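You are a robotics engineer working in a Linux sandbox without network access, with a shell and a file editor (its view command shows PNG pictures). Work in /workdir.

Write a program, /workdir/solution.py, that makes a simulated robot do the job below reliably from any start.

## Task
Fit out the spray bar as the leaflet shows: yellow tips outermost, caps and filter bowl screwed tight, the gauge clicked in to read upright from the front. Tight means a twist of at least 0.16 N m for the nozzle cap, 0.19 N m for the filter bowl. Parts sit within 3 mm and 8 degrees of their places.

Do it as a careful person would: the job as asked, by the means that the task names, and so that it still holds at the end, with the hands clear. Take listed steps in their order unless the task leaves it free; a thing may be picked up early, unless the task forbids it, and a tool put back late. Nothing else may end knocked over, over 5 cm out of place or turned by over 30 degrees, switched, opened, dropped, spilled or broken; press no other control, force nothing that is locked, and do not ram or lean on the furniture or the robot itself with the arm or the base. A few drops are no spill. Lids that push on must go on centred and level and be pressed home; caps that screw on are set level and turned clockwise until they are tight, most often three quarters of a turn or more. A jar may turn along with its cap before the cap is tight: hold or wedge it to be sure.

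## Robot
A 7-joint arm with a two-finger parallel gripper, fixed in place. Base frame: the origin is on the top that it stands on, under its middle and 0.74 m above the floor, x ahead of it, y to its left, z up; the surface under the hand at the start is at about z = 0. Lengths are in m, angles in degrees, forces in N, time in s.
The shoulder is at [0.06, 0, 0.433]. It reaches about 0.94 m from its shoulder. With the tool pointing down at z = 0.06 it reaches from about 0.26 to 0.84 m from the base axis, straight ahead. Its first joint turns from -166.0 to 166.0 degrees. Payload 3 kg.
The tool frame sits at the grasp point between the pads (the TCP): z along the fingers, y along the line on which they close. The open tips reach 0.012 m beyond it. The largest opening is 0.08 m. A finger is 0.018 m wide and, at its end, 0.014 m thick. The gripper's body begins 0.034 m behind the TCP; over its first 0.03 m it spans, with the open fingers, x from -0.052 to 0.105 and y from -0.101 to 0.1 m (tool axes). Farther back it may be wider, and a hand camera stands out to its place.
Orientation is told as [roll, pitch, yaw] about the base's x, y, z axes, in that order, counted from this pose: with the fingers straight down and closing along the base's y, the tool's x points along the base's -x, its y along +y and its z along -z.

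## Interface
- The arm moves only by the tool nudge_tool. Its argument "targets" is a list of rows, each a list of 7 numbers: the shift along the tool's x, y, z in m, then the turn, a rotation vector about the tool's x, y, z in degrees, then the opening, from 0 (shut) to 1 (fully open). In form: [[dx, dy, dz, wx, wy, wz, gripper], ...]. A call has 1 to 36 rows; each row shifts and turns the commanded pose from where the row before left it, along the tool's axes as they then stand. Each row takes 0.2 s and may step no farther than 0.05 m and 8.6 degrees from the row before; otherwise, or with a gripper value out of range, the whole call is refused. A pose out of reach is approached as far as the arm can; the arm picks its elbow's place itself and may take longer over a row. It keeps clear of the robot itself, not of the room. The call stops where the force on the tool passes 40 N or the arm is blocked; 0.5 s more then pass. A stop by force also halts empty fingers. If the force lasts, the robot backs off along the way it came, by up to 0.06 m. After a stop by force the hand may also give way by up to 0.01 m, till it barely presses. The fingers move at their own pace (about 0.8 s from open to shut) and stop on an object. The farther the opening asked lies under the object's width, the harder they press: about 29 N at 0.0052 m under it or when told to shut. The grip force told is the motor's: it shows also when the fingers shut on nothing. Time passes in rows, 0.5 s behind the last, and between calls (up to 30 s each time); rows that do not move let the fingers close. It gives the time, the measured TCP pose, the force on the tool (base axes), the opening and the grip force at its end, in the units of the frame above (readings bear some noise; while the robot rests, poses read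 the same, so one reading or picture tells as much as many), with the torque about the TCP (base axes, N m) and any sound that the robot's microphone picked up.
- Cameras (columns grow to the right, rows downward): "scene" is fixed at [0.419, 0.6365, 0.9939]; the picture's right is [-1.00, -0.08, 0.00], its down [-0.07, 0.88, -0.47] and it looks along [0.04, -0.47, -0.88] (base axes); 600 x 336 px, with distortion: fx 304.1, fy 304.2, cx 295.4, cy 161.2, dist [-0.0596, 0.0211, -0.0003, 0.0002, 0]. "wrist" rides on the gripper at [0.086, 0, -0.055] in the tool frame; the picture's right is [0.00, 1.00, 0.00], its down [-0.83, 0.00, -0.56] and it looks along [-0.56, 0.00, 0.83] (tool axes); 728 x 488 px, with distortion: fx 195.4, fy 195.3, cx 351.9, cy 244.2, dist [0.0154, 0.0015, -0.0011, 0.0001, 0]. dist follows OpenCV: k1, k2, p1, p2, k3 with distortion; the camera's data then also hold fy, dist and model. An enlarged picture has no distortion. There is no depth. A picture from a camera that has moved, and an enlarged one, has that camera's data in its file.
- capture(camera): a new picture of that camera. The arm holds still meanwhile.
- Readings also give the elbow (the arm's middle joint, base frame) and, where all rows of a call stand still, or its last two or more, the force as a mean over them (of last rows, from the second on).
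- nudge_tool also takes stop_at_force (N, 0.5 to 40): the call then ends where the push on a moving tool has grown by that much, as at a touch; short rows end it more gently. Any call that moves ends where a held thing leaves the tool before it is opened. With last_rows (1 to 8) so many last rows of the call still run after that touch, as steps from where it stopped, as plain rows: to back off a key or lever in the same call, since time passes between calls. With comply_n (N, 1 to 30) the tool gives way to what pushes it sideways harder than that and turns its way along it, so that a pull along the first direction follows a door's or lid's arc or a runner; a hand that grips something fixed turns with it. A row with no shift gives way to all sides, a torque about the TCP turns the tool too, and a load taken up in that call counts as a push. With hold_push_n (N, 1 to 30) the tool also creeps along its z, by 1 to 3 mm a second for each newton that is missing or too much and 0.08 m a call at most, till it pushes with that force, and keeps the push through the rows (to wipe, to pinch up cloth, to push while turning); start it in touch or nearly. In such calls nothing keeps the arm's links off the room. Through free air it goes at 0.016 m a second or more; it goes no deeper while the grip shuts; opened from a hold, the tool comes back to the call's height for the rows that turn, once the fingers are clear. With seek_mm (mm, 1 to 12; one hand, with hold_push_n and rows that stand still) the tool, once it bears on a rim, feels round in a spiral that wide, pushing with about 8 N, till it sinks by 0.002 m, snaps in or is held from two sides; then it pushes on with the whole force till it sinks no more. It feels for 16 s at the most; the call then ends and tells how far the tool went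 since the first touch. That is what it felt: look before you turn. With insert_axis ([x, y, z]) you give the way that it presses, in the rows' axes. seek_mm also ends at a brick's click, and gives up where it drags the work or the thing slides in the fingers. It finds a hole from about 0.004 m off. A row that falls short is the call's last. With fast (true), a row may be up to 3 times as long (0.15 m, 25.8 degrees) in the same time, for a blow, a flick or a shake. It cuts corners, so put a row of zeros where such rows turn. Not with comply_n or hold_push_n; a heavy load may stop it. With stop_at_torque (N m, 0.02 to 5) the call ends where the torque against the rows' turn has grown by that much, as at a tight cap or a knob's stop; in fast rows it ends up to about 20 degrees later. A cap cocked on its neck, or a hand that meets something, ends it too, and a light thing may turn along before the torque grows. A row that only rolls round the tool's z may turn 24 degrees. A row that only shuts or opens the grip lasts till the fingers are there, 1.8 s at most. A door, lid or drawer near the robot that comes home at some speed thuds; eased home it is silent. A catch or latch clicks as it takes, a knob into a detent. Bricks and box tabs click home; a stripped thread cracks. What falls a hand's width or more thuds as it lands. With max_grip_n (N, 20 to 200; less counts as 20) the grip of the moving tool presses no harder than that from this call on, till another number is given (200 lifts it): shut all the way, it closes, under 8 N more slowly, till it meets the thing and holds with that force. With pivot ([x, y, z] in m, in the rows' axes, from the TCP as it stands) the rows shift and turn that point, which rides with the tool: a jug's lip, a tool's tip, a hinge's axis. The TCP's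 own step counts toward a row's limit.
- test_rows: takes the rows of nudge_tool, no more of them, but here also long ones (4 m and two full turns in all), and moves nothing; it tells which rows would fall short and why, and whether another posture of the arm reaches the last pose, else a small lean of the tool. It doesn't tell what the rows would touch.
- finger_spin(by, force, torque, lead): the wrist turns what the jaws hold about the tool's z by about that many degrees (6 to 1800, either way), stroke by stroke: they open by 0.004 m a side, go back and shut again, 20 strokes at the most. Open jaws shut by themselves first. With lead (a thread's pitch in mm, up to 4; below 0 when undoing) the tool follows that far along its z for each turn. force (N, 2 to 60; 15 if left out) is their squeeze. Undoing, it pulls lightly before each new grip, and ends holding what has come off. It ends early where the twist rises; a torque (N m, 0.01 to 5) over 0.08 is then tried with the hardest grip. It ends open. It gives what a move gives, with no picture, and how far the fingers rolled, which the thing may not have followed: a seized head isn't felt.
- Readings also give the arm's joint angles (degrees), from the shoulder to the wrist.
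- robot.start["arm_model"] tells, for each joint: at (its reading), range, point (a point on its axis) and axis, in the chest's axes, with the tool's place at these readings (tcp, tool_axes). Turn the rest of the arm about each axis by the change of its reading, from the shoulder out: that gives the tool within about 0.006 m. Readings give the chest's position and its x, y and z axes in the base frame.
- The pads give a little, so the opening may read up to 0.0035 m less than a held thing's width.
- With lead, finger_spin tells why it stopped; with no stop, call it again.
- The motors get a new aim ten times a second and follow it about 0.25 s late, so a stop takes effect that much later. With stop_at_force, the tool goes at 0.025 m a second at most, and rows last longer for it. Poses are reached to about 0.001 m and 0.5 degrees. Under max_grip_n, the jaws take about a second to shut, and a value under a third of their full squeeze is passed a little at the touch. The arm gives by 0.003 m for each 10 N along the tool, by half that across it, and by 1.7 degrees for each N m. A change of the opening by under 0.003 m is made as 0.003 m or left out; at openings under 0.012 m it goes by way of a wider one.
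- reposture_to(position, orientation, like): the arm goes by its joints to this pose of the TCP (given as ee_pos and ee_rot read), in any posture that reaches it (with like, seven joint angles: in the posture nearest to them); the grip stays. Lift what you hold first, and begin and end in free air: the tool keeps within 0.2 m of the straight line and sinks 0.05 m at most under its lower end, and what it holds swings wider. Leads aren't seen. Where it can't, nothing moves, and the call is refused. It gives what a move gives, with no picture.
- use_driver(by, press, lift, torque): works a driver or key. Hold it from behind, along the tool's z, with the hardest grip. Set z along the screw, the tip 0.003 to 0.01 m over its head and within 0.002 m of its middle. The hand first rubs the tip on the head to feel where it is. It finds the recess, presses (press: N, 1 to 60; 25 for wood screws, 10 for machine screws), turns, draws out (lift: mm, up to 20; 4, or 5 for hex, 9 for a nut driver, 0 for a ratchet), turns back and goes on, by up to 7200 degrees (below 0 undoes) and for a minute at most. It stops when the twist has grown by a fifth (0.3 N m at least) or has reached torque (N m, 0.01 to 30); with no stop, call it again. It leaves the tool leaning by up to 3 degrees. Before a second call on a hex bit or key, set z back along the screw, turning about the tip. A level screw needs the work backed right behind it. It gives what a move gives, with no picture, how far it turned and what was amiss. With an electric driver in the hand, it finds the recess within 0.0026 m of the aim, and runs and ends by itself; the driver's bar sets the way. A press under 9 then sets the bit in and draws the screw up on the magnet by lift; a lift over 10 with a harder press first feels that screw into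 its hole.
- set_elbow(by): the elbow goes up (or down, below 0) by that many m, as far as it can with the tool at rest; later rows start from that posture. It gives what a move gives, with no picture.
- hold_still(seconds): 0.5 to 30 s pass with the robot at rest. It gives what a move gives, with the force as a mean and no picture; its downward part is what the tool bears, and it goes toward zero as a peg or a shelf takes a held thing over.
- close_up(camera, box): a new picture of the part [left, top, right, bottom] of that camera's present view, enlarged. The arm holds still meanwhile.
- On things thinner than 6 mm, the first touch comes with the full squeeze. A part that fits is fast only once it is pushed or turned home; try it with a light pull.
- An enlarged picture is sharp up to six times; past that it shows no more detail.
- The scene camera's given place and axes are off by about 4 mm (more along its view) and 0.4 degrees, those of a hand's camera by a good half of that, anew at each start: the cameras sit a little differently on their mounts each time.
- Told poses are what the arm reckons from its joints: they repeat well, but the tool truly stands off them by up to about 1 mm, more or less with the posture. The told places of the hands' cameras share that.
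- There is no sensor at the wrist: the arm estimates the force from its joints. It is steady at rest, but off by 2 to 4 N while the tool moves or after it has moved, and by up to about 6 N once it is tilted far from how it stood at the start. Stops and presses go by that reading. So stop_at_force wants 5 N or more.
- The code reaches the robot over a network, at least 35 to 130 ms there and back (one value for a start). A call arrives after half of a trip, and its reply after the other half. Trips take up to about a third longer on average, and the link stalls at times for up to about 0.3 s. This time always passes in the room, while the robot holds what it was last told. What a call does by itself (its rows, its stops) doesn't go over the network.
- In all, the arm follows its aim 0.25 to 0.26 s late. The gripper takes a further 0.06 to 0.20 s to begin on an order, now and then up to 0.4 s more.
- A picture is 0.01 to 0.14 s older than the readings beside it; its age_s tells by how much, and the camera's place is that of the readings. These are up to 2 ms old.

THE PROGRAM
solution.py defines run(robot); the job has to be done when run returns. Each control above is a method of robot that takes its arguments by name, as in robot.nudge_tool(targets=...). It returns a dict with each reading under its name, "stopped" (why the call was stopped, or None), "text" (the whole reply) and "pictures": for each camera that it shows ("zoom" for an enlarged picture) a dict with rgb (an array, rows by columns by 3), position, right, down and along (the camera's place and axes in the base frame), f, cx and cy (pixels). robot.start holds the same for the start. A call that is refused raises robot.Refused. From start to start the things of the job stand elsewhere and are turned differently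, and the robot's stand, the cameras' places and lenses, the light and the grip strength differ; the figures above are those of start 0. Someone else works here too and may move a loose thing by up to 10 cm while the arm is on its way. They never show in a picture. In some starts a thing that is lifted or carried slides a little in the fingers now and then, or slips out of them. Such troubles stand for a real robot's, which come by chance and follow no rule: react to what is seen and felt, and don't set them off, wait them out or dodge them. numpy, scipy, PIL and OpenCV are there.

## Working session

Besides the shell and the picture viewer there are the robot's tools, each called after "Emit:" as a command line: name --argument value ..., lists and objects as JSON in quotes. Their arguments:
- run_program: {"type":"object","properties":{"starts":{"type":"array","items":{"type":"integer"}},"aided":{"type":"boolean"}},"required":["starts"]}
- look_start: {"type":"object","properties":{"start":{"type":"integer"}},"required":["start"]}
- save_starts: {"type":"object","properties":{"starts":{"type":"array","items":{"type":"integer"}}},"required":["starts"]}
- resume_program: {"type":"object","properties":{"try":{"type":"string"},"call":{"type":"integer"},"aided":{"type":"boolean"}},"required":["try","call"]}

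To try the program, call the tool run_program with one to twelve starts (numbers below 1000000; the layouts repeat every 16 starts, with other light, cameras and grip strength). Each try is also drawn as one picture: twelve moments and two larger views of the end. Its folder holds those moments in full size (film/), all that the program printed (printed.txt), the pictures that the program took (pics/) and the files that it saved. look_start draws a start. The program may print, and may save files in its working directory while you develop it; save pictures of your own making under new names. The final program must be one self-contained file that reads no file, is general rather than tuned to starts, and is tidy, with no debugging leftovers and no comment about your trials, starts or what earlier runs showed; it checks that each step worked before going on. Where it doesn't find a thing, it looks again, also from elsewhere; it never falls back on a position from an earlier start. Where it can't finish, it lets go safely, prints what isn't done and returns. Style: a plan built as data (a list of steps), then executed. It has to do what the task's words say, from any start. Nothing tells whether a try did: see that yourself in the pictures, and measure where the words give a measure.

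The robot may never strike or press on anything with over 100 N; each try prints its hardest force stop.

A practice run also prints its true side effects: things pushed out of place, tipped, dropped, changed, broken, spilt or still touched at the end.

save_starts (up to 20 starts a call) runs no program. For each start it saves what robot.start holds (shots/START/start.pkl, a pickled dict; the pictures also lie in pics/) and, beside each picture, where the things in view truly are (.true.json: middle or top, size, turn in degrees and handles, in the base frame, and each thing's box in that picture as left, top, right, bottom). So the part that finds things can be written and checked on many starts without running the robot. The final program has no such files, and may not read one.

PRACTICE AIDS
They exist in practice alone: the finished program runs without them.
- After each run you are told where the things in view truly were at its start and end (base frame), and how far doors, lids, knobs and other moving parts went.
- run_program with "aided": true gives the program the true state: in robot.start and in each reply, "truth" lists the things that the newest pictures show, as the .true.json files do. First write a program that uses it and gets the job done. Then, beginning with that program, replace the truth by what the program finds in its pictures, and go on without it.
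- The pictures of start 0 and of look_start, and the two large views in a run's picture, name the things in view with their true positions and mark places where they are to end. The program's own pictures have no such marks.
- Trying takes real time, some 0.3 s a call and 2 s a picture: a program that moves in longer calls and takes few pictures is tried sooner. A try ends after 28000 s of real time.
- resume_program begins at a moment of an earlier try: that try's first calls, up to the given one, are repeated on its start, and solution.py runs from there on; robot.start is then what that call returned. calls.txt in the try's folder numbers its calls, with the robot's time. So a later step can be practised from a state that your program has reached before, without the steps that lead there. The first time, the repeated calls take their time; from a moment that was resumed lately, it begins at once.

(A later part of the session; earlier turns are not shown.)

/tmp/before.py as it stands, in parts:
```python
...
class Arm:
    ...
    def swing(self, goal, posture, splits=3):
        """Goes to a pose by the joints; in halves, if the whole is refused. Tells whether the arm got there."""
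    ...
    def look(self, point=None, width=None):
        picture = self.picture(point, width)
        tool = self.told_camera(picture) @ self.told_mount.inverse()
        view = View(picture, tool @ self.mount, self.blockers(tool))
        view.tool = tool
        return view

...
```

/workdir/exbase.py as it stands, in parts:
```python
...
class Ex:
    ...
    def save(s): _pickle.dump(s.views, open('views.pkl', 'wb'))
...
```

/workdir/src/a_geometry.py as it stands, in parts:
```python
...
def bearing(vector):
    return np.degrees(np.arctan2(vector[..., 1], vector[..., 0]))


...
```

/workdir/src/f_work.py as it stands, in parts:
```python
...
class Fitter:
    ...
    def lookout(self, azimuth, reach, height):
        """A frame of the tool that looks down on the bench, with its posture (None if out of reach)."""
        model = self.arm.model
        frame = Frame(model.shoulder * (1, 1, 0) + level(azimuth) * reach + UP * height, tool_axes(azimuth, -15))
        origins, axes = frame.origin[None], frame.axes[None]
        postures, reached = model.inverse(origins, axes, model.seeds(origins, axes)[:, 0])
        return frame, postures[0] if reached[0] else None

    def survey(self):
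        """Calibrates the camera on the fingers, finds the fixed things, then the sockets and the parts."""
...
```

Emit:
run_program --starts '[259,260,261,262,263,264,265,266,267,268,269,270]'

```text
start 259: the program ran to its end; ended at 1473 s after 837 calls; force stops 0; side effects: none; picture: runs/060_start259/film.png
truly, at the start (base frame, m): nozzle strainer middle [0.817, -0.384, 0.022], turned 32.0 degrees; nozzle seal middle [0.787, -0.284, 0.017], turned 180.0 degrees; yellow spray tip middle [0.125, -0.167, 0.011], turned -180.0 degrees; nozzle strainer middle [0.701, -0.162, 0.022], turned -108.0 degrees; nozzle seal middle [0.742, -0.284, 0.017], turned 180.0 degrees; blue spray tip middle [-0.06, -0.257, 0.011], turned -176.0 degrees; nozzle strainer middle [0.446, -0.413, 0.022], turned 14.0 degrees; nozzle seal middle [0.697, -0.284, 0.017], turned 180.0 degrees; blue spray tip middle [0.166, -0.206, 0.011], turned -158.0 degrees; nozzle strainer middle [0.552, -0.395, 0.022], turned -100.0 degrees; nozzle seal middle [0.652, -0.284, 0.017], turned 180.0 degrees; yellow spray tip middle [0.023, -0.238, 0.011], turned -178.0 degrees; nozzle cap middle [0.075, -0.215, 0.014], turned -164.0 degrees; nozzle cap middle [-0.001, -0.325, 0.014], turned 168.0 degrees; nozzle cap middle [0.124, -0.389, 0.014], turned -10.0 degrees; nozzle cap middle [0.064, -0.318, 0.014], turned -15.0 degrees
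truly, at the end (base frame, m): yellow spray tip middle [0.268, -0.301, 0.097], turned 160.0 degrees; blue spray tip middle [0.398, -0.3, 0.097], turned -96.0 degrees; blue spray tip middle [0.333, -0.3, 0.097], turned 172.0 degrees; yellow spray tip middle [0.463, -0.301, 0.097], turned -89.0 degrees; filter element middle [0.537, -0.3, 0.072], turned -88.0 degrees; nozzle cap middle [0.398, -0.3, 0.079], turned -17.0 degrees; nozzle cap middle [0.268, -0.3, 0.079], turned 113.0 degrees; nozzle cap middle [0.463, -0.3, 0.079], turned -69.0 degrees; nozzle cap middle [0.333, -0.3, 0.079], turned -47.0 degrees; filter bowl middle [0.537, -0.3, 0.082], turned 152.0 degrees; pressure gauge middle [0.2, -0.3, 0.072], turned -180.0 degrees; leaflet middle [0.396, -0.575, 0.133], turned 179.0 degrees

start 260: the program ran to its end; ended at 1800 s after 966 calls; force stops 0; side effects: none; picture: runs/060_start260/film.png
truly, at the start (base frame, m): nozzle strainer middle [0.384, 0.24, 0.022], turned -65.0 degrees; nozzle seal middle [0.284, 0.487, 0.017], turned -90.0 degrees; yellow spray tip middle [0.399, -0.219, 0.011], turned -125.0 degrees; nozzle strainer middle [0.381, 0.414, 0.022], turned 19.0 degrees; nozzle seal middle [0.284, 0.442, 0.017], turned -90.0 degrees; blue spray tip middle [0.332, -0.25, 0.011], turned -81.0 degrees; nozzle strainer middle [0.332, 0.234, 0.026], turned -70.0 degrees; nozzle seal middle [0.284, 0.397, 0.017], turned -90.0 degrees; blue spray tip middle [0.222, -0.206, 0.011], turned -125.0 degrees; nozzle strainer middle [0.187, 0.052, 0.022], turned 114.0 degrees; nozzle seal middle [0.284, 0.352, 0.017], turned -90.0 degrees; yellow spray tip middle [0.259, -0.298, 0.011], turned -93.0 degrees; filter element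 middle [0.111, 0.379, 0.028], turned -6.0 degrees; nozzle cap middle [0.328, -0.168, 0.014], turned -96.0 degrees; nozzle cap middle [0.197, -0.299, 0.014], turned -83.0 degrees; nozzle cap middle [0.401, -0.135, 0.014], turned -94.0 degrees
truly, at the end (base frame, m): yellow spray tip middle [0.299, 0.163, 0.097], turned -66.0 degrees; blue spray tip middle [0.299, 0.033, 0.097], turned -33.0 degrees; blue spray tip middle [0.299, 0.098, 0.097], turned -55.0 degrees; yellow spray tip middle [0.3, -0.033, 0.097], turned -54.0 degrees; filter element middle [0.3, 0.237, 0.072], turned -46.0 degrees; nozzle cap middle [0.3, 0.098, 0.079], turned -161.0 degrees; nozzle cap middle [0.3, -0.032, 0.079], turned 161.0 degrees; nozzle cap middle [0.3, 0.163, 0.079], turned -149.0 degrees; nozzle cap middle [0.3, 0.033, 0.079], turned -121.0 degrees; filter bowl middle [0.3, 0.237, 0.082], turned -172.0 degrees; pressure gauge middle [0.3, -0.1, 0.072], turned -90.0 degrees; leaflet middle [0.52, 0.122, 0.133], turned -90.0 degrees

start 261: the program ran to its end; ended at 1405 s after 770 calls; force stops 1, the hardest at 40 N; side effects: none; picture: runs/060_start261/film.png
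truly, at the start (base frame, m): nozzle strainer middle [0.467, 0.179, 0.022], turned 28.0 degrees; nozzle seal middle [0.687, 0.286, 0.017], turned -135.0 degrees; yellow spray tip middle [0.169, -0.242, 0.011], turned 84.0 degrees; nozzle strainer middle [0.766, 0.133, 0.022], turned -17.0 degrees; nozzle seal middle [0.655, 0.254, 0.017], turned -135.0 degrees; blue spray tip middle [0.229, -0.336, 0.011], turned 62.0 degrees; nozzle strainer middle [0.637, 0.082, 0.022], turned -52.0 degrees; nozzle seal middle [0.623, 0.222, 0.017], turned -135.0 degrees; blue spray tip middle [0.384, -0.178, 0.011], turned -23.0 degrees; nozzle strainer middle [0.478, -0.075, 0.022], turned 14.0 degrees; nozzle seal middle [0.591, 0.19, 0.017], turned -135.0 degrees; yellow spray tip middle [0.17, -0.133, 0.011], turned -97.0 degrees; filter element middle [0.538, 0.232, 0.028], turned -57.0 degrees; nozzle cap middle [0.133, -0.187, 0.014], turned -137.0 degrees; nozzle cap middle [0.238, -0.238, 0.014], turned -134.0 degrees; nozzle cap middle [0.302, -0.276, 0.014], turned -140.0 degrees
truly, at the end (base frame, m): yellow spray tip middle [0.469, 0.045, 0.097], turned 175.0 degrees; blue spray tip middle [0.377, -0.047, 0.097], turned 112.0 degrees; blue spray tip middle [0.423, -0.002, 0.097], turned 7.0 degrees; yellow spray tip middle [0.332, -0.093, 0.097], turned -77.0 degrees; filter element middle [0.522, 0.097, 0.072], turned -77.0 degrees; nozzle cap middle [0.331, -0.093, 0.079], turned -19.0 degrees; nozzle cap middle [0.423, -0.001, 0.079], turned -179.0 degrees; nozzle cap middle [0.469, 0.045, 0.079], turned 178.0 degrees; nozzle cap middle [0.377, -0.047, 0.079], turned 107.0 degrees; filter bowl middle [0.521, 0.097, 0.082], turned 74.0 degrees; pressure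 gauge middle [0.283, -0.141, 0.072], turned -135.0 degrees; leaflet middle [0.549, -0.245, 0.133], turned -132.0 degrees

start 262: the program ran to its end; ended at 1547 s after 814 calls; force stops 0; side effects: none; picture: runs/060_start262/film.png
truly, at the start (base frame, m): nozzle strainer middle [0.547, 0.235, 0.022], turned 130.0 degrees; nozzle seal middle [0.687, 0.286, 0.017], turned -135.0 degrees; yellow spray tip middle [0.195, -0.272, 0.011], turned -142.0 degrees; nozzle strainer middle [0.643, 0.074, 0.022], turned -176.0 degrees; nozzle seal middle [0.655, 0.254, 0.017], turned -135.0 degrees; blue spray tip middle [0.195, -0.345, 0.011], turned -145.0 degrees; nozzle strainer middle [0.761, 0.135, 0.022], turned -120.0 degrees; nozzle seal middle [0.623, 0.222, 0.017], turned -135.0 degrees; blue spray tip middle [0.222, -0.235, 0.011], turned 138.0 degrees; nozzle strainer middle [0.46, 0.295, 0.022], turned -17.0 degrees; nozzle seal middle [0.591, 0.19, 0.017], turned -135.0 degrees; yellow spray tip middle [0.081, -0.258, 0.011], turned 71.0 degrees; filter element middle [0.788, 0.342, 0.028], turned 129.0 degrees; nozzle cap middle [0.167, -0.136, 0.014], turned -112.0 degrees; nozzle cap middle [0.1, -0.197, 0.014], turned -157.0 degrees; nozzle cap middle [0.307, -0.229, 0.014], turned -134.0 degrees
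truly, at the end (base frame, m): yellow spray tip middle [0.469, 0.045, 0.097], turned -53.0 degrees; blue spray tip middle [0.377, -0.048, 0.097], turned -55.0 degrees; blue spray tip middle [0.424, -0.001, 0.097], turned -163.0 degrees; yellow spray tip middle [0.332, -0.093, 0.097], turned 142.0 degrees; filter element middle [0.522, 0.097, 0.072], turned 110.0 degrees; nozzle cap middle [0.331, -0.093, 0.079], turned 138.0 degrees; nozzle cap middle [0.377, -0.047, 0.079], turned -86.0 degrees; nozzle cap middle [0.469, 0.045, 0.079], turned 180.0 degrees; nozzle cap middle [0.423, -0.001, 0.079], turned 121.0 degrees; filter bowl middle [0.521, 0.097, 0.082], turned -168.0 degrees; pressure gauge middle [0.283, -0.141, 0.072], turned -135.0 degrees; leaflet middle [0.596, -0.188, 0.133], turned -134.0 degrees

start 263: the program ran to its end; ended at 1528 s after 816 calls; force stops 0; side effects: none; picture: runs/060_start263/film.png
truly, at the start (base frame, m): nozzle strainer middle [0.282, 0.757, 0.022], turned 68.0 degrees; nozzle seal middle [0.284, 0.687, 0.017], turned -90.0 degrees; yellow spray tip middle [0.171, 0.033, 0.011], turned -118.0 degrees; nozzle strainer middle [0.224, 0.543, 0.022], turned -135.0 degrees; nozzle seal middle [0.284, 0.642, 0.017], turned -90.0 degrees; nozzle strainer middle [0.092, 0.506, 0.022], turned 153.0 degrees; nozzle seal middle [0.284, 0.597, 0.017], turned -90.0 degrees; blue spray tip middle [0.282, 0.05, 0.011], turned -71.0 degrees; nozzle strainer middle [0.198, 0.251, 0.022], turned -19.0 degrees; nozzle seal middle [0.284, 0.552, 0.017], turned -90.0 degrees; yellow spray tip middle [0.28, 0.0, 0.011], turned -76.0 degrees; filter element middle [0.396, 0.284, 0.028], turned 153.0 degrees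; nozzle cap middle [0.336, 0.036, 0.014], turned -115.0 degrees; nozzle cap middle [0.315, -0.055, 0.014], turned -88.0 degrees; nozzle cap middle [0.46, 0.05, 0.014], turned -89.0 degrees; nozzle cap middle [0.487, -0.071, 0.014], turned -13.0 degrees
truly, at the end (base frame, m): yellow spray tip middle [0.299, 0.168, 0.097], turned 8.0 degrees; blue spray tip middle [0.3, 0.298, 0.097], turned 48.0 degrees; blue spray tip middle [0.299, 0.233, 0.097], turned 58.0 degrees; yellow spray tip middle [0.3, 0.363, 0.097], turned -86.0 degrees; filter element middle [0.3, 0.438, 0.072], turned -176.0 degrees; nozzle cap middle [0.3, 0.363, 0.08], turned 15.0 degrees; nozzle cap middle [0.3, 0.233, 0.079], turned -140.0 degrees; nozzle cap middle [0.3, 0.298, 0.08], turned 38.0 degrees; nozzle cap middle [0.3, 0.168, 0.079], turned -69.0 degrees; filter bowl middle [0.3, 0.437, 0.082], turned -115.0 degrees; pressure gauge middle [0.3, 0.1, 0.072], turned -90.0 degrees; leaflet middle [0.539, 0.297, 0.133], turned -90.0 degrees

start 264: the program ran to its end; ended at 1653 s after 938 calls; force stops 0; side effects: none; picture: runs/060_start264/film.png
truly, at the start (base frame, m): nozzle strainer middle [0.633, 0.177, 0.022], turned 95.0 degrees; nozzle seal middle [0.757, 0.427, 0.017], turned -135.0 degrees; yellow spray tip middle [0.413, -0.088, 0.011], turned -103.0 degrees; nozzle strainer middle [0.599, 0.125, 0.022], turned 38.0 degrees; nozzle seal middle [0.726, 0.395, 0.017], turned -135.0 degrees; blue spray tip middle [0.168, -0.051, 0.011], turned -155.0 degrees; nozzle strainer middle [0.461, 0.419, 0.022], turned 85.0 degrees; nozzle seal middle [0.694, 0.363, 0.017], turned -135.0 degrees; blue spray tip middle [0.307, -0.035, 0.011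], turned -101.0 degrees; nozzle strainer middle [0.865, 0.172, 0.022], turned -86.0 degrees; nozzle seal middle [0.662, 0.332, 0.017], turned -135.0 degrees; yellow spray tip middle [0.216, -0.191, 0.011], turned -142.0 degrees; filter element middle [0.399, 0.132, 0.028], turned 81.0 degrees; nozzle cap middle [0.239, 0.002, 0.014], turned -121.0 degrees; nozzle cap middle [0.265, -0.113, 0.014], turned 129.0 degrees; nozzle cap middle [0.362, -0.154, 0.014], turned 17.0 degrees
truly, at the end (base frame, m): yellow spray tip middle [0.54, 0.186, 0.097], turned -58.0 degrees; blue spray tip middle [0.447, 0.094, 0.097], turned -165.0 degrees; blue spray tip middle [0.494, 0.14, 0.097], turned 52.0 degrees; yellow spray tip middle [0.402, 0.048, 0.097], turned -81.0 degrees; filter element middle [0.592, 0.238, 0.072], turned -29.0 degrees; nozzle cap middle [0.539, 0.186, 0.079], turned -58.0 degrees; nozzle cap middle [0.448, 0.094, 0.08], turned 148.0 degrees; nozzle cap middle [0.494, 0.14, 0.079], turned -39.0 degrees; nozzle cap middle [0.402, 0.048, 0.079], turned -146.0 degrees; filter bowl middle [0.592, 0.239, 0.082], turned 27.0 degrees; pressure gauge middle [0.354, 0.0, 0.072], turned -135.0 degrees; leaflet middle [0.655, -0.085, 0.133], turned -135.0 degrees

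start 265: the program ran to its end; ended at 1492 s after 859 calls; force stops 0; side effects: none; picture: runs/060_start265/film.png
truly, at the start (base frame, m): nozzle strainer middle [0.562, 0.015, 0.022], turned -172.0 degrees; nozzle seal middle [0.687, 0.286, 0.017], turned -135.0 degrees; yellow spray tip middle [0.145, -0.215, 0.011], turned -107.0 degrees; nozzle strainer middle [0.496, 0.184, 0.022], turned -135.0 degrees; nozzle seal middle [0.655, 0.254, 0.017], turned -135.0 degrees; blue spray tip middle [0.054, -0.31, 0.011], turned -116.0 degrees; nozzle strainer middle [0.392, 0.255, 0.022], turned 125.0 degrees; nozzle seal middle [0.623, 0.222, 0.017], turned -135.0 degrees; blue spray tip middle [0.219, -0.161, 0.011], turned -128.0 degrees; nozzle strainer middle [0.46, -0.102, 0.022], turned 36.0 degrees; nozzle seal middle [0.591, 0.19, 0.017], turned -135.0 degrees; filter element middle [0.731, 0.378, 0.028], turned -35.0 degrees; nozzle cap middle [0.149, -0.141, 0.014], turned -107.0 degrees; nozzle cap middle [0.173, -0.297, 0.014], turned -156.0 degrees; nozzle cap middle [0.331, -0.297, 0.014], turned -145.0 degrees; nozzle cap middle [0.271, -0.34, 0.014], turned -118.0 degrees
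truly, at the end (base frame, m): yellow spray tip middle [0.469, 0.044, 0.097], turned -37.0 degrees; blue spray tip middle [0.377, -0.048, 0.097], turned -146.0 degrees; blue spray tip middle [0.423, -0.002, 0.097], turned -31.0 degrees; yellow spray tip middle [0.331, -0.094, 0.097], turned -79.0 degrees; filter element middle [0.522, 0.097, 0.072], turned -45.0 degrees; nozzle cap middle [0.331, -0.093, 0.079], turned -139.0 degrees; nozzle cap middle [0.377, -0.047, 0.079], turned 169.0 degrees; nozzle cap middle [0.469, 0.045, 0.079], turned 165.0 degrees; nozzle cap middle [0.423, -0.001, 0.079], turned -163.0 degrees; filter bowl middle [0.521, 0.097, 0.082], turned -178.0 degrees; pressure gauge middle [0.283, -0.141, 0.072], turned -135.0 degrees; leaflet middle [0.659, -0.135, 0.133], turned -136.0 degrees

start 266: the program ran to its end; ended at 1587 s after 873 calls; force stops 0; side effects: none; picture: runs/060_start266/film.png
truly, at the start (base frame, m): nozzle strainer middle [0.743, -0.45, 0.022], turned -61.0 degrees; nozzle seal middle [0.837, -0.284, 0.017], turned 180.0 degrees; yellow spray tip middle [0.111, -0.388, 0.011], turned 151.0 degrees; nozzle strainer middle [0.606, -0.387, 0.022], turned 64.0 degrees; nozzle seal middle [0.792, -0.284, 0.017], turned 180.0 degrees; blue spray tip middle [-0.041, -0.241, 0.011], turned -35.0 degrees; nozzle strainer middle [0.612, -0.194, 0.022], turned -22.0 degrees; nozzle seal middle [0.747, -0.284, 0.017], turned 180.0 degrees; blue spray tip middle [0.173, -0.171, 0.011], turned -176.0 degrees; nozzle strainer middle [0.881, -0.231, 0.022], turned 148.0 degrees; nozzle seal middle [0.702, -0.284, 0.017], turned 180.0 degrees; yellow spray tip middle [0.018, -0.213, 0.011],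 turned 149.0 degrees; filter element middle [0.674, -0.03, 0.028], turned -37.0 degrees; nozzle cap middle [0.25, -0.423, 0.014], turned -148.0 degrees; nozzle cap middle [0.098, -0.216, 0.014], turned 155.0 degrees; nozzle cap middle [0.125, -0.33, 0.014], turned -25.0 degrees
truly, at the end (base frame, m):

start 267: the program ran to its end; ended at 1535 s after 799 calls; force stops 1, the hardest at 40 N; side effects: none; picture: runs/060_start267/film.png
truly, at the start (base frame, m): nozzle strainer middle [0.756, 0.093, 0.022], turned -15.0 degrees; nozzle seal middle [0.722, 0.321, 0.017], turned -135.0 degrees; yellow spray tip middle [0.189, -0.066, 0.011], turned -116.0 degrees; nozzle strainer middle [0.85, 0.275, 0.022], turned 82.0 degrees; nozzle seal middle [0.69, 0.289, 0.017], turned -135.0 degrees; blue spray tip middle [0.236, -0.312, 0.011], turned -126.0 degrees; nozzle strainer middle [0.42, 0.362, 0.022], turned -125.0 degrees; nozzle seal middle [0.659, 0.257, 0.017], turned -135.0 degrees; blue spray tip middle [0.242, -0.078, 0.011], turned -117.0 degrees; nozzle strainer middle [0.311, 0.069, 0.022], turned 27.0 degrees; nozzle seal middle [0.627, 0.225, 0.017], turned -135.0 degrees; yellow spray tip middle [0.148, -0.261, 0.011], turned -132.0 degrees; filter element middle [0.499, -0.107, 0.028], turned 117.0 degrees; nozzle cap middle [0.304, -0.176, 0.014], turned -160.0 degrees; nozzle cap middle [0.158, -0.142, 0.014], turned -105.0 degrees; nozzle cap middle [0.275, -0.246, 0.014], turned -132.0 degrees
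truly, at the end (base frame, m): yellow spray tip middle [0.367, -0.058, 0.097], turned -136.0 degrees; blue spray tip middle [0.458, 0.034, 0.097], turned -66.0 degrees; blue spray tip middle [0.412, -0.012, 0.097], turned -67.0 degrees; yellow spray tip middle [0.504, 0.079, 0.097], turned -52.0 degrees; filter element middle [0.556, 0.132, 0.072], turned 138.0 degrees; nozzle cap middle [0.504, 0.08, 0.079], turned -142.0 degrees; nozzle cap middle [0.366, -0.058, 0.079], turned -160.0 degrees; nozzle cap middle [0.458, 0.034, 0.079], turned 177.0 degrees; nozzle cap middle [0.412, -0.012, 0.08], turned -109.0 degrees; filter bowl middle [0.556, 0.132, 0.082], turned -167.0 degrees; pressure gauge middle [0.318, -0.106, 0.072], turned -135.0 degrees; leaflet middle [0.633, -0.173, 0.133], turned -135.0 degrees

start 268: the program ran to its end; ended at 1756 s after 900 calls; force stops 1, the hardest at 40 N; side effects: none; picture: runs/060_start268/film.png
truly, at the start (base frame, m): nozzle strainer middle [0.623, 0.408, 0.022], turned -72.0 degrees; nozzle seal middle [0.687, 0.285, 0.017], turned -135.0 degrees; yellow spray tip middle [0.144, -0.162, 0.011], turned -147.0 degrees; nozzle strainer middle [0.685, 0.0, 0.022], turned 96.0 degrees; nozzle seal middle [0.655, 0.253, 0.017], turned -135.0 degrees; blue spray tip middle [0.062, -0.235, 0.011], turned -144.0 degrees; nozzle strainer middle [0.776, 0.056, 0.022], turned -20.0 degrees; nozzle seal middle [0.623, 0.222, 0.017], turned -135.0 degrees; blue spray tip middle [0.17, -0.198, 0.011], turned -157.0 degrees; nozzle strainer middle [0.676, 0.096, 0.022], turned 13.0 degrees; nozzle seal middle [0.591, 0.19, 0.017], turned -135.0 degrees; yellow spray tip middle [0.052, -0.169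, 0.011], turned -107.0 degrees; filter element middle [0.364, 0.135, 0.028], turned 27.0 degrees; nozzle cap middle [0.316, -0.215, 0.014], turned -153.0 degrees; nozzle cap middle [0.225, -0.25, 0.014], turned -74.0 degrees; nozzle cap middle [0.261, -0.3, 0.014], turned -25.0 degrees
truly, at the end (base frame, m): yellow spray tip middle [0.469, 0.045, 0.097], turned -66.0 degrees; blue spray tip middle [0.377, -0.047, 0.097], turned -63.0 degrees; blue spray tip middle [0.423, -0.001, 0.097], turned -57.0 degrees; yellow spray tip middle [0.331, -0.093, 0.097], turned -46.0 degrees; filter element middle [0.522, 0.097, 0.072], turned 18.0 degrees; nozzle cap middle [0.469, 0.045, 0.079], turned 71.0 degrees; nozzle cap middle [0.423, -0.001, 0.079], turned -119.0 degrees; nozzle cap middle [0.377, -0.047, 0.079], turned -72.0 degrees; nozzle cap middle [0.331, -0.093, 0.079], turned -140.0 degrees; filter bowl middle [0.521, 0.097, 0.082], turned -180.0 degrees; pressure gauge middle [0.283, -0.141, 0.072], turned -135.0 degrees; leaflet middle [0.558, -0.23, 0.133], turned -138.0 degrees

start 269: the program ran to its end; ended at 1596 s after 917 calls; force stops 0; side effects: none; picture: runs/060_start269/film.png
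truly, at the start (base frame, m): nozzle strainer middle [0.875, -0.194, 0.022], turned 116.0 degrees; nozzle seal middle [0.787, -0.284, 0.017], turned 180.0 degrees; yellow spray tip middle [0.18, -0.366, 0.011], turned -157.0 degrees; nozzle strainer middle [0.555, -0.156, 0.022], turned 177.0 degrees; nozzle seal middle [0.742, -0.284, 0.017], turned 180.0 degrees; blue spray tip middle [0.079, -0.195, 0.011], turned 174.0 degrees; nozzle strainer middle [0.539, -0.429, 0.022], turned -90.0 degrees; nozzle seal middle [0.697, -0.284, 0.017], turned 180.0 degrees; nozzle strainer middle [0.406, -0.413, 0.022], turned -102.0 degrees; nozzle seal middle [0.652, -0.284, 0.017], turned 180.0 degrees; yellow spray tip middle [0.028, -0.26, 0.011], turned -159.0 degrees; filter element middle [0.367, -0.154, 0.028], turned -13.0 degrees; nozzle cap middle [0.065, -0.319, 0.014], turned -180.0 degrees; nozzle cap middle [0.01, -0.338, 0.014], turned 166.0 degrees; nozzle cap middle [0.07, -0.407, 0.014], turned -176.0 degrees; nozzle cap middle [0.092, -0.477, 0.014], turned 150.0 degrees
truly, at the end (base frame, m): yellow spray tip middle [0.462, -0.3, 0.097], turned -107.0 degrees; blue spray tip middle [0.334, -0.3, 0.097], turned 68.0 degrees; blue spray tip middle [0.398, -0.301, 0.097], turned -57.0 degrees; yellow spray tip middle [0.268, -0.301, 0.097], turned -120.0 degrees; filter element middle [0.537, -0.301, 0.072], turned -13.0 degrees; nozzle cap middle [0.463, -0.3, 0.079], turned 159.0 degrees; nozzle cap middle [0.268, -0.3, 0.079], turned 112.0 degrees; nozzle cap middle [0.398, -0.3, 0.079], turned 133.0 degrees; nozzle cap middle [0.333, -0.3, 0.079], turned 71.0 degrees; filter bowl middle [0.537, -0.3, 0.082], turned 106.0 degrees; pressure gauge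 middle [0.2, -0.3, 0.072], turned 180.0 degrees; leaflet middle [0.375, -0.569, 0.133], turned 180.0 degrees

start 270: the program ran to its end; ended at 1648 s after 892 calls; force stops 0; side effects: none; picture: runs/060_start270/film.png
truly, at the start (base frame, m): nozzle strainer middle [0.447, 0.313, 0.022], turned 92.0 degrees; nozzle seal middle [0.758, 0.356, 0.017], turned -135.0 degrees; yellow spray tip middle [0.264, -0.058, 0.011], turned -138.0 degrees; nozzle strainer middle [0.527, 0.312, 0.022], turned -104.0 degrees; nozzle seal middle [0.726, 0.324, 0.017], turned -135.0 degrees; blue spray tip middle [0.162, -0.223, 0.011], turned -170.0 degrees; nozzle strainer middle [0.741, 0.117, 0.022], turned -102.0 degrees; nozzle seal middle [0.694, 0.293, 0.017], turned -135.0 degrees; blue spray tip middle [0.322, -0.026, 0.011], turned -133.0 degrees; nozzle strainer middle [0.581, 0.021, 0.022], turned -49.0 degrees; nozzle seal middle [0.662, 0.261, 0.017], turned -135.0 degrees; yellow spray tip middle [0.222, -0.142, 0.011], turned -111.0 degrees; filter element middle [0.371, 0.032, 0.028], turned 93.0 degrees; nozzle cap middle [0.402, -0.177, 0.014], turned -104.0 degrees; nozzle cap middle [0.235, -0.222, 0.014], turned -157.0 degrees; nozzle cap middle [0.4, -0.275, 0.014], turned -120.0 degrees
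truly, at the end (base frame, m): yellow spray tip middle [0.54, 0.115, 0.097], turned -159.0 degrees; blue spray tip middle [0.494, 0.07, 0.097], turned -99.0 degrees; blue spray tip middle [0.448, 0.023, 0.097], turned 38.0 degrees; yellow spray tip middle [0.402, -0.023, 0.097], turned -52.0 degrees; filter element middle [0.593, 0.168, 0.072], turned 152.0 degrees; nozzle cap middle [0.539, 0.115, 0.079], turned -167.0 degrees; nozzle cap middle [0.402, -0.022, 0.079], turned 150.0 degrees; nozzle cap middle [0.448, 0.024, 0.079], turned 178.0 degrees; nozzle cap middle [0.494, 0.069, 0.079], turned -118.0 degrees; filter bowl middle [0.592, 0.168, 0.082], turned -142.0 degrees; pressure gauge middle [0.354, -0.071, 0.072], turned -135.0 degrees; leaflet middle [0.667, -0.137, 0.133], turned -135.0 degrees
```

```bash
cd /workdir; cp solution.py final_060.py; wc -c runs/060_*/printed.txt; cat rec.py; python rec.py runs/060_*; ls runs/060_start266/film; tail -12 runs/060_start266/calls.txt | cut -c1-260
```

```text
0 runs/060_start259/printed.txt
0 runs/060_start260/printed.txt
0 runs/060_start261/printed.txt
0 runs/060_start262/printed.txt
0 runs/060_start263/printed.txt
0 runs/060_start264/printed.txt
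0 runs/060_start265/printed.txt
0 runs/060_start266/printed.txt
0 runs/060_start267/printed.txt
0 runs/060_start268/printed.txt
0 runs/060_start269/printed.txt
0 runs/060_start270/printed.txt
0 total
import sys,re
for r in sys.argv[1:]:
    rows=[l.split() for l in open(r+'/calls.txt') if re.match(r'\d+ ',l)]
    out=[]
    for a,b,c in zip(rows,rows[1:],rows[2:]):
        if b[3]=='hold_still' and c[3] not in('capture','close_up'): out.append(f"{b[0]}@{b[1]}")
    print(r[5:],len(rows),'spins',sum(x[3]=='finger_spin' for x in rows),'recoveries',out)
060_start259 837 spins 15 recoveries ['181@177.1']
060_start260 954 spins 11 recoveries ['216@235.6', '342@536.4', '808@1493.9']
060_start261 768 spins 15 recoveries ['175@171.7']
060_start262 812 spins 15 recoveries []
060_start263 812 spins 16 recoveries []
060_start264 938 spins 15 recoveries ['225@223.8', '857@1439.7']
060_start265 859 spins 15 recoveries ['442@592.9']
060_start266 873 spins 15 recoveries ['709@1233.7']
060_start267 798 spins 15 recoveries []
060_start268 898 spins 19 recoveries ['221@301.4']
060_start269 917 spins 15 recoveries ['455@608.3']
060_start270 890 spins 15 recoveries ['113@105.7']
00_0s.png
01_39s.png
02_83s.png
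03_120s.png
04_170s.png
05_239s.png
06_484s.png
07_672s.png
08_870s.png
09_1074s.png
10_1386s.png
11_1587s.png
862 1573.0 s hold_still
863 1573.1 s close_up
864 1574.5 s nudge_tool
865 1576.0 s nudge_tool
866 1579.2 s nudge_tool
867 1581.4 s nudge_tool
868 1582.3 s nudge_tool
869 1583.5 s nudge_tool
870 1584.4 s nudge_tool
871 1585.4 s hold_still
872 1585.5 s close_up
873 1587.4 s reposture_to
```

View /workdir/runs/060_start266/film.png

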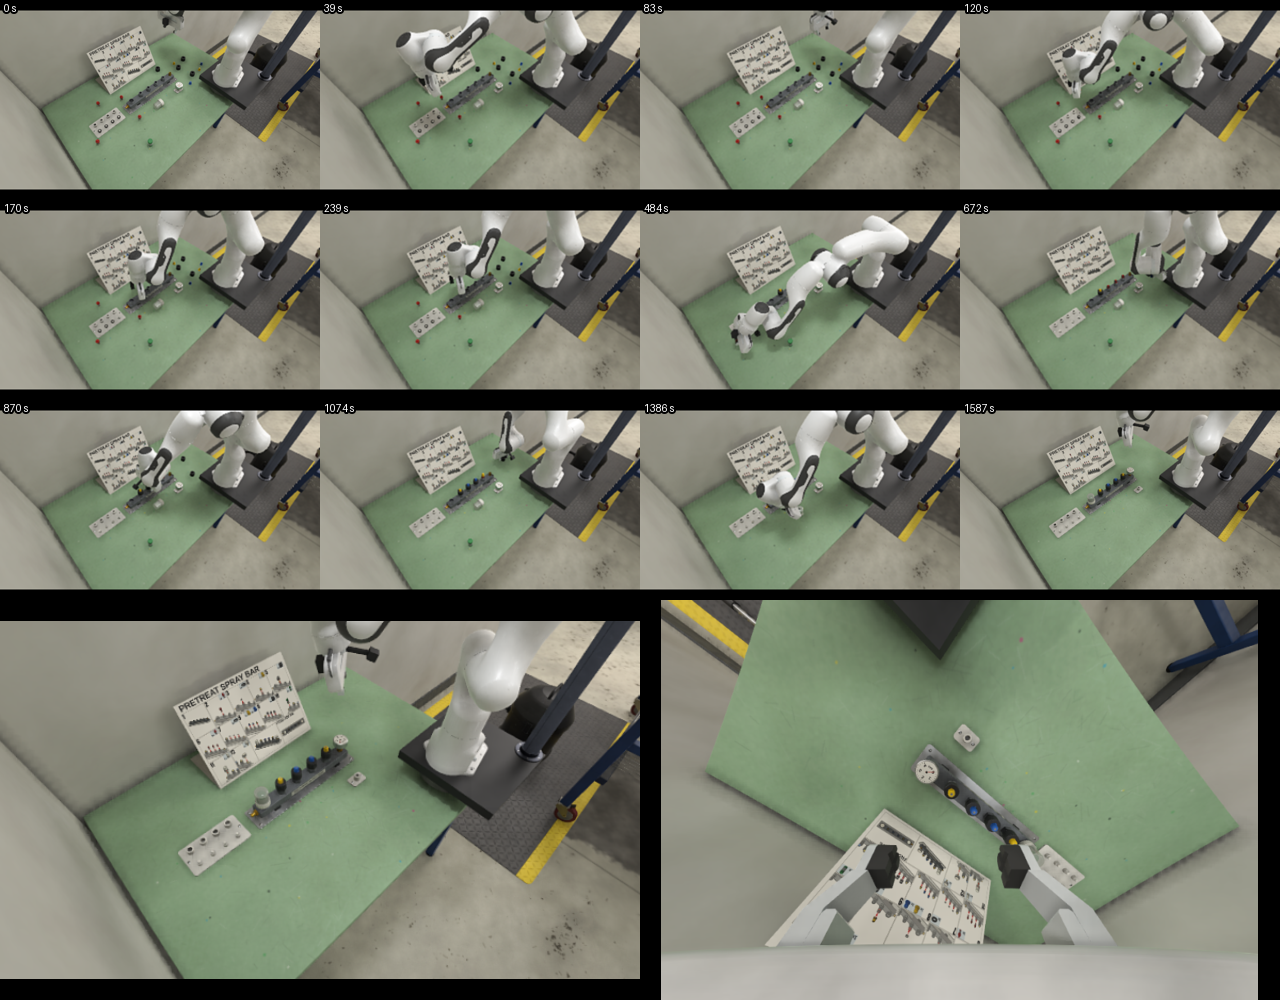

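```bash
cd /workdir; cat > solution.py <<'E'
def run(robot):
    for camera in ('scene', 'wrist'):
        truth = robot.capture(camera=camera).get('truth')
        things = truth.get('things', []) if isinstance(truth, dict) else truth
        for t in things or []:
            print(camera, t.get('name'), t.get('centre'), 'tilt', t.get('tilt'), 'yaw', t.get('yaw'))
E
```

```text
(no output)
```

Emit:
resume_program --try "060_start266" --call 873 --aided true

```text
start 266: the program ran to its end; ended at 1588 s after 2 calls; force stops 0; side effects: none; picture: runs/061_start266/film.png
truly, at the start (base frame, m): nozzle strainer middle [0.743, -0.45, 0.022], turned -61.0 degrees; nozzle seal middle [0.837, -0.284, 0.017], turned 180.0 degrees; yellow spray tip middle [0.111, -0.388, 0.011], turned 151.0 degrees; nozzle strainer middle [0.606, -0.387, 0.022], turned 64.0 degrees; nozzle seal middle [0.792, -0.284, 0.017], turned 180.0 degrees; blue spray tip middle [-0.041, -0.241, 0.011], turned -35.0 degrees; nozzle strainer middle [0.612, -0.194, 0.022], turned -22.0 degrees; nozzle seal middle [0.747, -0.284, 0.017], turned 180.0 degrees; blue spray tip middle [0.173, -0.171, 0.011], turned -176.0 degrees; nozzle strainer middle [0.881, -0.231, 0.022], turned 148.0 degrees; nozzle seal middle [0.702, -0.284, 0.017], turned 180.0 degrees; yellow spray tip middle [0.018, -0.213, 0.011], turned 149.0 degrees; filter element middle [0.674, -0.03, 0.028], turned -37.0 degrees; nozzle cap middle [0.25, -0.423, 0.014], turned -148.0 degrees; nozzle cap middle [0.098, -0.216, 0.014], turned 155.0 degrees; nozzle cap middle [0.125, -0.33, 0.014], turned -25.0 degrees
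truly, at the end (base frame, m):
```

```bash
cd /workdir; cp final_060.py solution.py; md5sum solution.py; cat recv.py; cat seq.py
```

```text
8c380dfee05592913400c825fdaea46a  solution.py
import sys,re,glob,os
from PIL import Image,ImageDraw
items=[]
for r in sys.argv[1:]:
    rows=[l.split() for l in open(r+'/calls.txt') if re.match(r'\d+ ',l)]
    pics=sorted((int(os.path.basename(p).split('_')[0]),p) for p in glob.glob(r+'/pics/*.png'))
    pics=[p for p in pics if p[0]>0]; pc=[int(x[0]) for x in rows if x[3] in('capture','close_up')]
    print(len(pics),len(pc)); pics=[(k,p[1]) for k,p in zip(pc,pics)]
    for i,(b,c) in enumerate(zip(rows,rows[1:])):
        if b[3]=='hold_still' and c[3] not in('capture','close_up'):
            n=int(b[0])
            print(r[5:],n,' '.join({'nudge_tool':'n','reposture_to':'R','hold_still':'','close_up':'z','capture':'C','finger_spin':'S'}[x[3]] for x in rows[max(0,i-24):i]).replace('  ',' '))
            sel=[p for p in pics if p[0]<n][-3:]+[p for p in pics if p[0]>n][:2]
            items.append([(f'{r[9:]} #{k}',p) for k,p in sel])
W,H=300,201
im=Image.new('RGB',(5*W,len(items)*H))
for y,row in enumerate(items):
    for x,(t,p) in enumerate(row):
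        a=Image.open(p).convert('RGB').resize((W,H)); ImageDraw.Draw(a).text((3,3),t,fill=(255,0,255)); im.paste(a,(x*W,y*H))
im.save('v/a.png')
# seq.py runs/X from to [cols] : pictures of an undebugged run by call number
import sys,re,glob,os
from PIL import Image,ImageDraw
r,a,b=sys.argv[1],int(sys.argv[2]),int(sys.argv[3]); cols=int(sys.argv[4]) if len(sys.argv)>4 else 5
rows=[l.split() for l in open(r+'/calls.txt') if re.match(r'\d+ ',l)]
pics=sorted((int(os.path.basename(p).split('_')[0]),p) for p in glob.glob(r+'/pics/*.png'))
pics=[p for p in pics if p[0]>0]; pc=[int(x[0]) for x in rows if x[3] in('capture','close_up')]
sel=[(k,p[1]) for k,p in zip(pc,pics) if a<=k<=b]
print(' '.join(x[0]+{'nudge_tool':'n','reposture_to':'R','close_up':'z','capture':'C','finger_spin':'S'}[x[3]] for x in rows if a<=int(x[0])<=b and x[3]!='hold_still'))
W=1500//cols; H=W*488//728
im=Image.new('RGB',(cols*W,-(-len(sel)//cols)*H))
for i,(k,p) in enumerate(sel):
    x=Image.open(p).convert('RGB').resize((W,H)); ImageDraw.Draw(x).text((3,3),f'{k} {os.path.basename(p)}',fill=(255,0,255)); im.paste(x,(i%cols*W,i//cols*H))
im.save('v/a.png')
```

```bash
cd /workdir; cat runs/061_start266/printed.txt; ls runs/061_start266 runs/061_start266/pics; python seq.py runs/060_start266 690 873 6
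```

```text
runs/061_start266:
calls.txt
film
film.png
pics
printed.txt
solution.py

runs/061_start266/pics:
934_scene.json
934_scene.png
935_wrist.json
935_wrist.png
690n 691R 692R 694C 696z 697n 698n 699n 701z 702n 703n 704n 705n 707z 708R 710R 711n 713C 715z 716R 717n 718R 719R 721C 723z 724n 725n 726n 728z 729n 730n 731n 732n 734z 735R 736R 738z 740z 741n 742n 743n 744n 745n 746n 747n 748n 750z 751n 752R 753R 755C 757z 758n 759n 760n 762z 763n 764n 765R 766n 767n 768n 769n 770n 772C 773n 774R 775R 777C 779z 780n 781n 782n 784z 785n 786n 787n 788n 790z 791R 792R 794z 795n 796n 797n 798n 799n 801C 802n 803R 804R 806C 808z 809n 810n 811n 813z 814n 815n 816n 817n 818n 820z 821R 822R 824z 826z 827n 828n 829n 830n 831S 832S 833S 834n 835n 836n 838z 839n 840R 841R 843C 845z 846n 847n 848n 850z 851n 852n 853n 854n 856z 857R 858R 859R 861z 863z 864n 865n 866n 867n 868n 869n 870n 872z 873R
```

View /workdir/v/a.png

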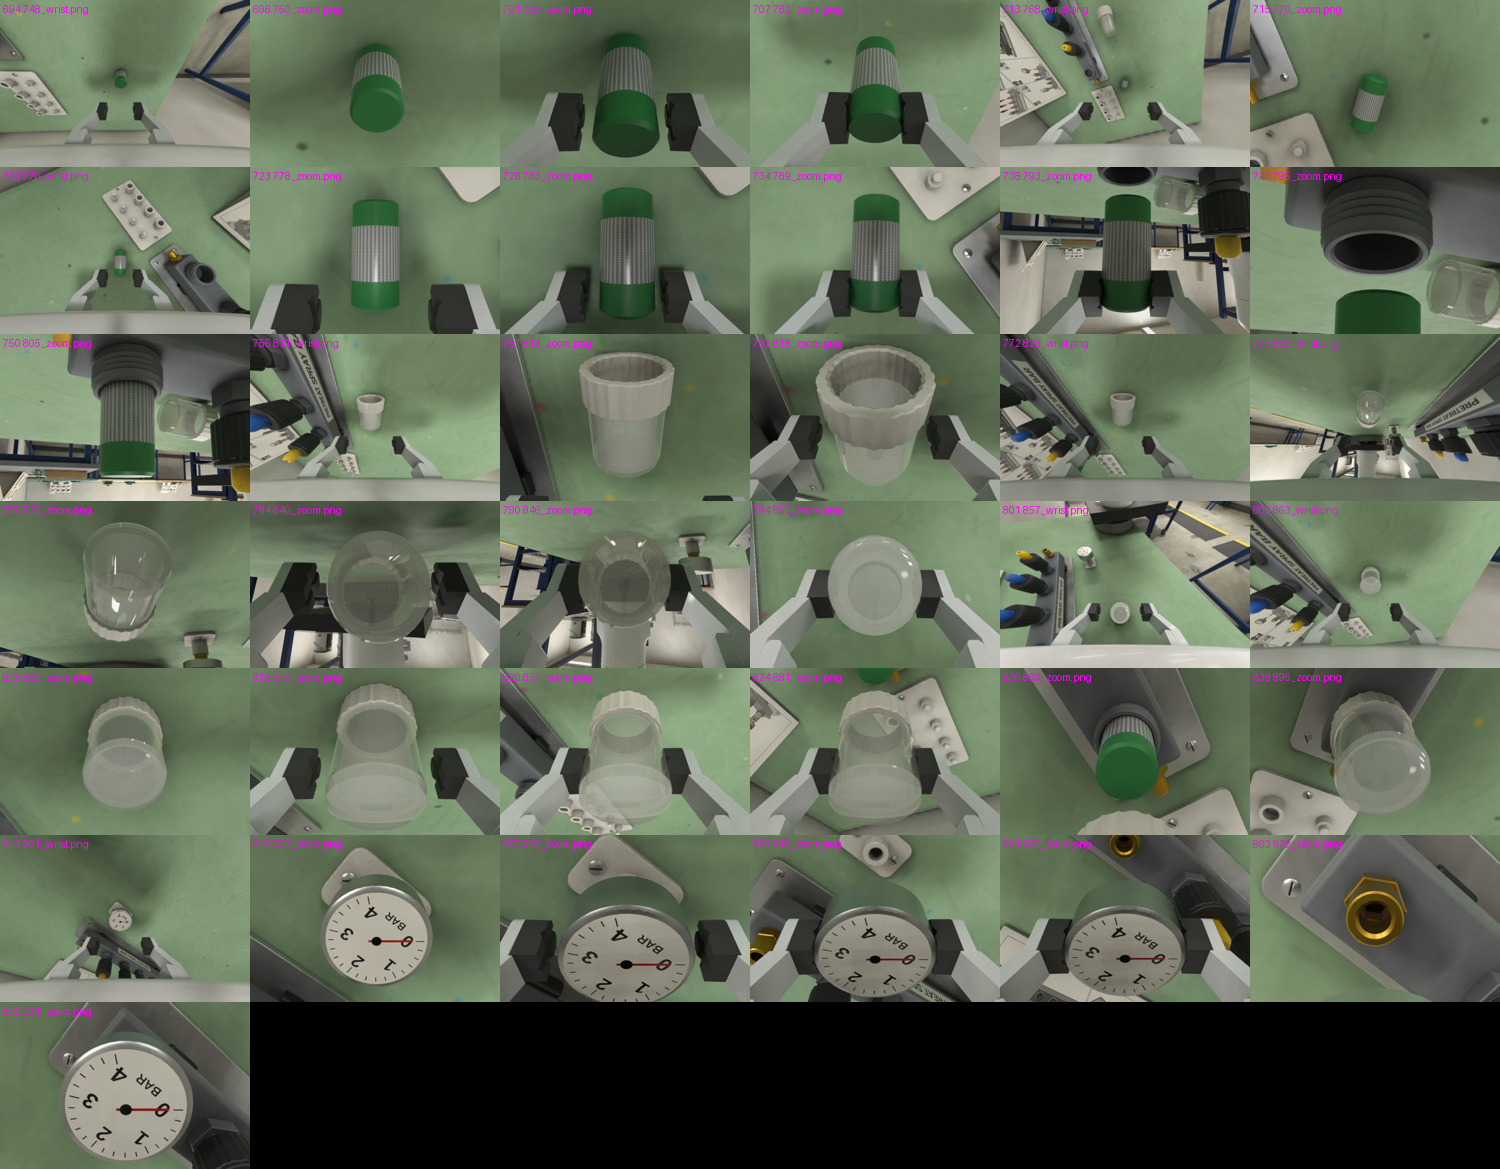

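```bash
cd /workdir; cat src/*.py > solution.py; cat >> solution.py <<'E'

def run(robot):
    f = Fitter(robot)
    try:
        f.survey()
    except Exception as e:
        print('survey', repr(e))
    for az in (-30, -50):
        f.arm.swing(*f.lookout(az, 0.40, 0.30))
        for camera in ('scene', 'wrist'):
            r = robot.capture(camera=camera)
            truth = r.get('truth')
            things = truth.get('things', []) if isinstance(truth, dict) else truth
            print(az, camera, type(truth), len(things or []))
            for t in things or []:
                print('  ', t.get('name'), t.get('centre'), 'tilt', t.get('tilt'), 'yaw', t.get('yaw'))
    for x in (0.25, 0.33, 0.42, 0.5, 0.58):
        f.arm.look(np.array([x, -0.3, 0.08]), 0.12)
E
```

```text
(no output)
```

Emit:
resume_program --try "060_start266" --call 873 --aided true

```text
start 266: the program crashed; ended at 1587 s after 0 calls; force stops 0; side effects: none; picture: runs/062_start266/film.png
truly, at the start (base frame, m): nozzle strainer middle [0.743, -0.45, 0.022], turned -61.0 degrees; nozzle seal middle [0.837, -0.284, 0.017], turned 180.0 degrees; yellow spray tip middle [0.111, -0.388, 0.011], turned 151.0 degrees; nozzle strainer middle [0.606, -0.387, 0.022], turned 64.0 degrees; nozzle seal middle [0.792, -0.284, 0.017], turned 180.0 degrees; blue spray tip middle [-0.041, -0.241, 0.011], turned -35.0 degrees; nozzle strainer middle [0.612, -0.194, 0.022], turned -22.0 degrees; nozzle seal middle [0.747, -0.284, 0.017], turned 180.0 degrees; blue spray tip middle [0.173, -0.171, 0.011], turned -176.0 degrees; nozzle strainer middle [0.881, -0.231, 0.022], turned 148.0 degrees; nozzle seal middle [0.702, -0.284, 0.017], turned 180.0 degrees; yellow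 spray tip middle [0.018, -0.213, 0.011], turned 149.0 degrees; filter element middle [0.674, -0.03, 0.028], turned -37.0 degrees; nozzle cap middle [0.25, -0.423, 0.014], turned -148.0 degrees; nozzle cap middle [0.098, -0.216, 0.014], turned 155.0 degrees; nozzle cap middle [0.125, -0.33, 0.014], turned -25.0 degrees
truly, at the end (base frame, m): 
Traceback (most recent call last):
  File "solution.py", line 2124, in run
    f = Fitter(robot)
  File "solution.py", line 1545, in __init__
    self.arm = Arm(robot)
               ~~~^^^^^^^
  File "solution.py", line 1093, in __init__
    self.lens = robot.start['pictures']['wrist']
                ~~~~~~~~~~~~~~~~~~~~~~~^^^^^^^^^
KeyError: 'wrist'
```

```bash
cd /workdir; cp final_060.py solution.py; md5sum solution.py; cat runs/062_start266/printed.txt
```

```text
8c380dfee05592913400c825fdaea46a  solution.py
Traceback (most recent call last):
  File "solution.py", line 2124, in run
    f = Fitter(robot)
  File "solution.py", line 1545, in __init__
    self.arm = Arm(robot)
               ~~~^^^^^^^
  File "solution.py", line 1093, in __init__
    self.lens = robot.start['pictures']['wrist']
                ~~~~~~~~~~~~~~~~~~~~~~~^^^^^^^^^
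KeyError: 'wrist'
```

```bash
cd /workdir; cat src/*.py > solution.py; cat >> solution.py <<'E'

def run(robot):
    import pickle
    first = robot.capture(camera='wrist')
    robot.start['pictures'] = first['pictures']
    print(sorted(robot.start))
    f = Fitter(robot)
    try:
        f.survey()
        b = f.bench
        print('bar', np.round(b.bar.origin, 4), bearing(b.bar.axes[:, 0]))
    except Exception as e:
        print('survey', repr(e))
    for az in (-30, -50):
        f.arm.swing(*f.lookout(az, 0.40, 0.30))
        for camera in ('scene', 'wrist'):
            r = robot.capture(camera=camera)
            truth = r.get('truth')
            things = truth.get('things', []) if isinstance(truth, dict) else truth
            print(az, camera, type(truth), len(things or []))
            for t in things or []:
                print('  ', t.get('name'), t.get('centre'), 'tilt', t.get('tilt'), 'yaw', t.get('yaw'))
    for x in (0.25, 0.33, 0.42, 0.5, 0.58):
        f.arm.look(np.array([x, -0.3, 0.08]), 0.12)
E
```

```text
(no output)
```

Emit:
resume_program --try "060_start266" --call 873 --aided true

```text
start 266: the program ran to its end; ended at 1689 s after 115 calls; force stops 0; side effects: none; picture: runs/063_start266/film.png
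truly, at the start (base frame, m): nozzle strainer middle [0.743, -0.45, 0.022], turned -61.0 degrees; nozzle seal middle [0.837, -0.284, 0.017], turned 180.0 degrees; yellow spray tip middle [0.111, -0.388, 0.011], turned 151.0 degrees; nozzle strainer middle [0.606, -0.387, 0.022], turned 64.0 degrees; nozzle seal middle [0.792, -0.284, 0.017], turned 180.0 degrees; blue spray tip middle [-0.041, -0.241, 0.011], turned -35.0 degrees; nozzle strainer middle [0.612, -0.194, 0.022], turned -22.0 degrees; nozzle seal middle [0.747, -0.284, 0.017], turned 180.0 degrees; blue spray tip middle [0.173, -0.171, 0.011], turned -176.0 degrees; nozzle strainer middle [0.881, -0.231, 0.022], turned 148.0 degrees; nozzle seal middle [0.702, -0.284, 0.017], turned 180.0 degrees; yellow spray tip middle [0.018, -0.213, 0.011], turned 149.0 degrees; filter element middle [0.674, -0.03, 0.028], turned -37.0 degrees; nozzle cap middle [0.25, -0.423, 0.014], turned -148.0 degrees; nozzle cap middle [0.098, -0.216, 0.014], turned 155.0 degrees; nozzle cap middle [0.125, -0.33, 0.014], turned -25.0 degrees
truly, at the end (base frame, m): 
['arm_model', 'chest axes', 'chest position', 'ee_pos', 'ee_rot', 'elbow', 'finger_gap', 'ft_force', 'gripper_force', 'joint angles', 'pictures', 'stopped', 'text', 'time', 'torque', 'truth']
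survey Trouble('the sockets of the spray bar were not found')
-30 scene <class 'list'> 0
-30 wrist <class 'list'> 0
-50 scene <class 'list'> 0
-50 wrist <class 'list'> 0
```

```bash
cd /workdir; cp final_060.py solution.py; md5sum solution.py; cat runs/063_start266/printed.txt | cut -c1-300
```

```text
8c380dfee05592913400c825fdaea46a  solution.py
['arm_model', 'chest axes', 'chest position', 'ee_pos', 'ee_rot', 'elbow', 'finger_gap', 'ft_force', 'gripper_force', 'joint angles', 'pictures', 'stopped', 'text', 'time', 'torque', 'truth']
survey Trouble('the sockets of the spray bar were not found')
-30 scene <class 'list'> 0
-30 wrist <class 'list'> 0
-50 scene <class 'list'> 0
-50 wrist <class 'list'> 0
```

```bash
cd /workdir; ls runs/063_start266/pics | grep png | tail -9; python - <<'E'
import glob,os
from PIL import Image
P=sorted(glob.glob('runs/063_start266/pics/*.png'),key=lambda p:int(os.path.basename(p).split('_')[0]))[-6:]
im=Image.new('RGB',(3*546,2*366))
for i,p in enumerate(P): im.paste(Image.open(p).convert('RGB').resize((546,366)),(i%3*546,i//3*366))
im.save('v/a.png')
E
```

```text
981_zoom.png
983_zoom.png
985_zoom.png
987_zoom.png
989_zoom.png
991_zoom.png
993_zoom.png
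997_wrist.png
999_zoom.png
```

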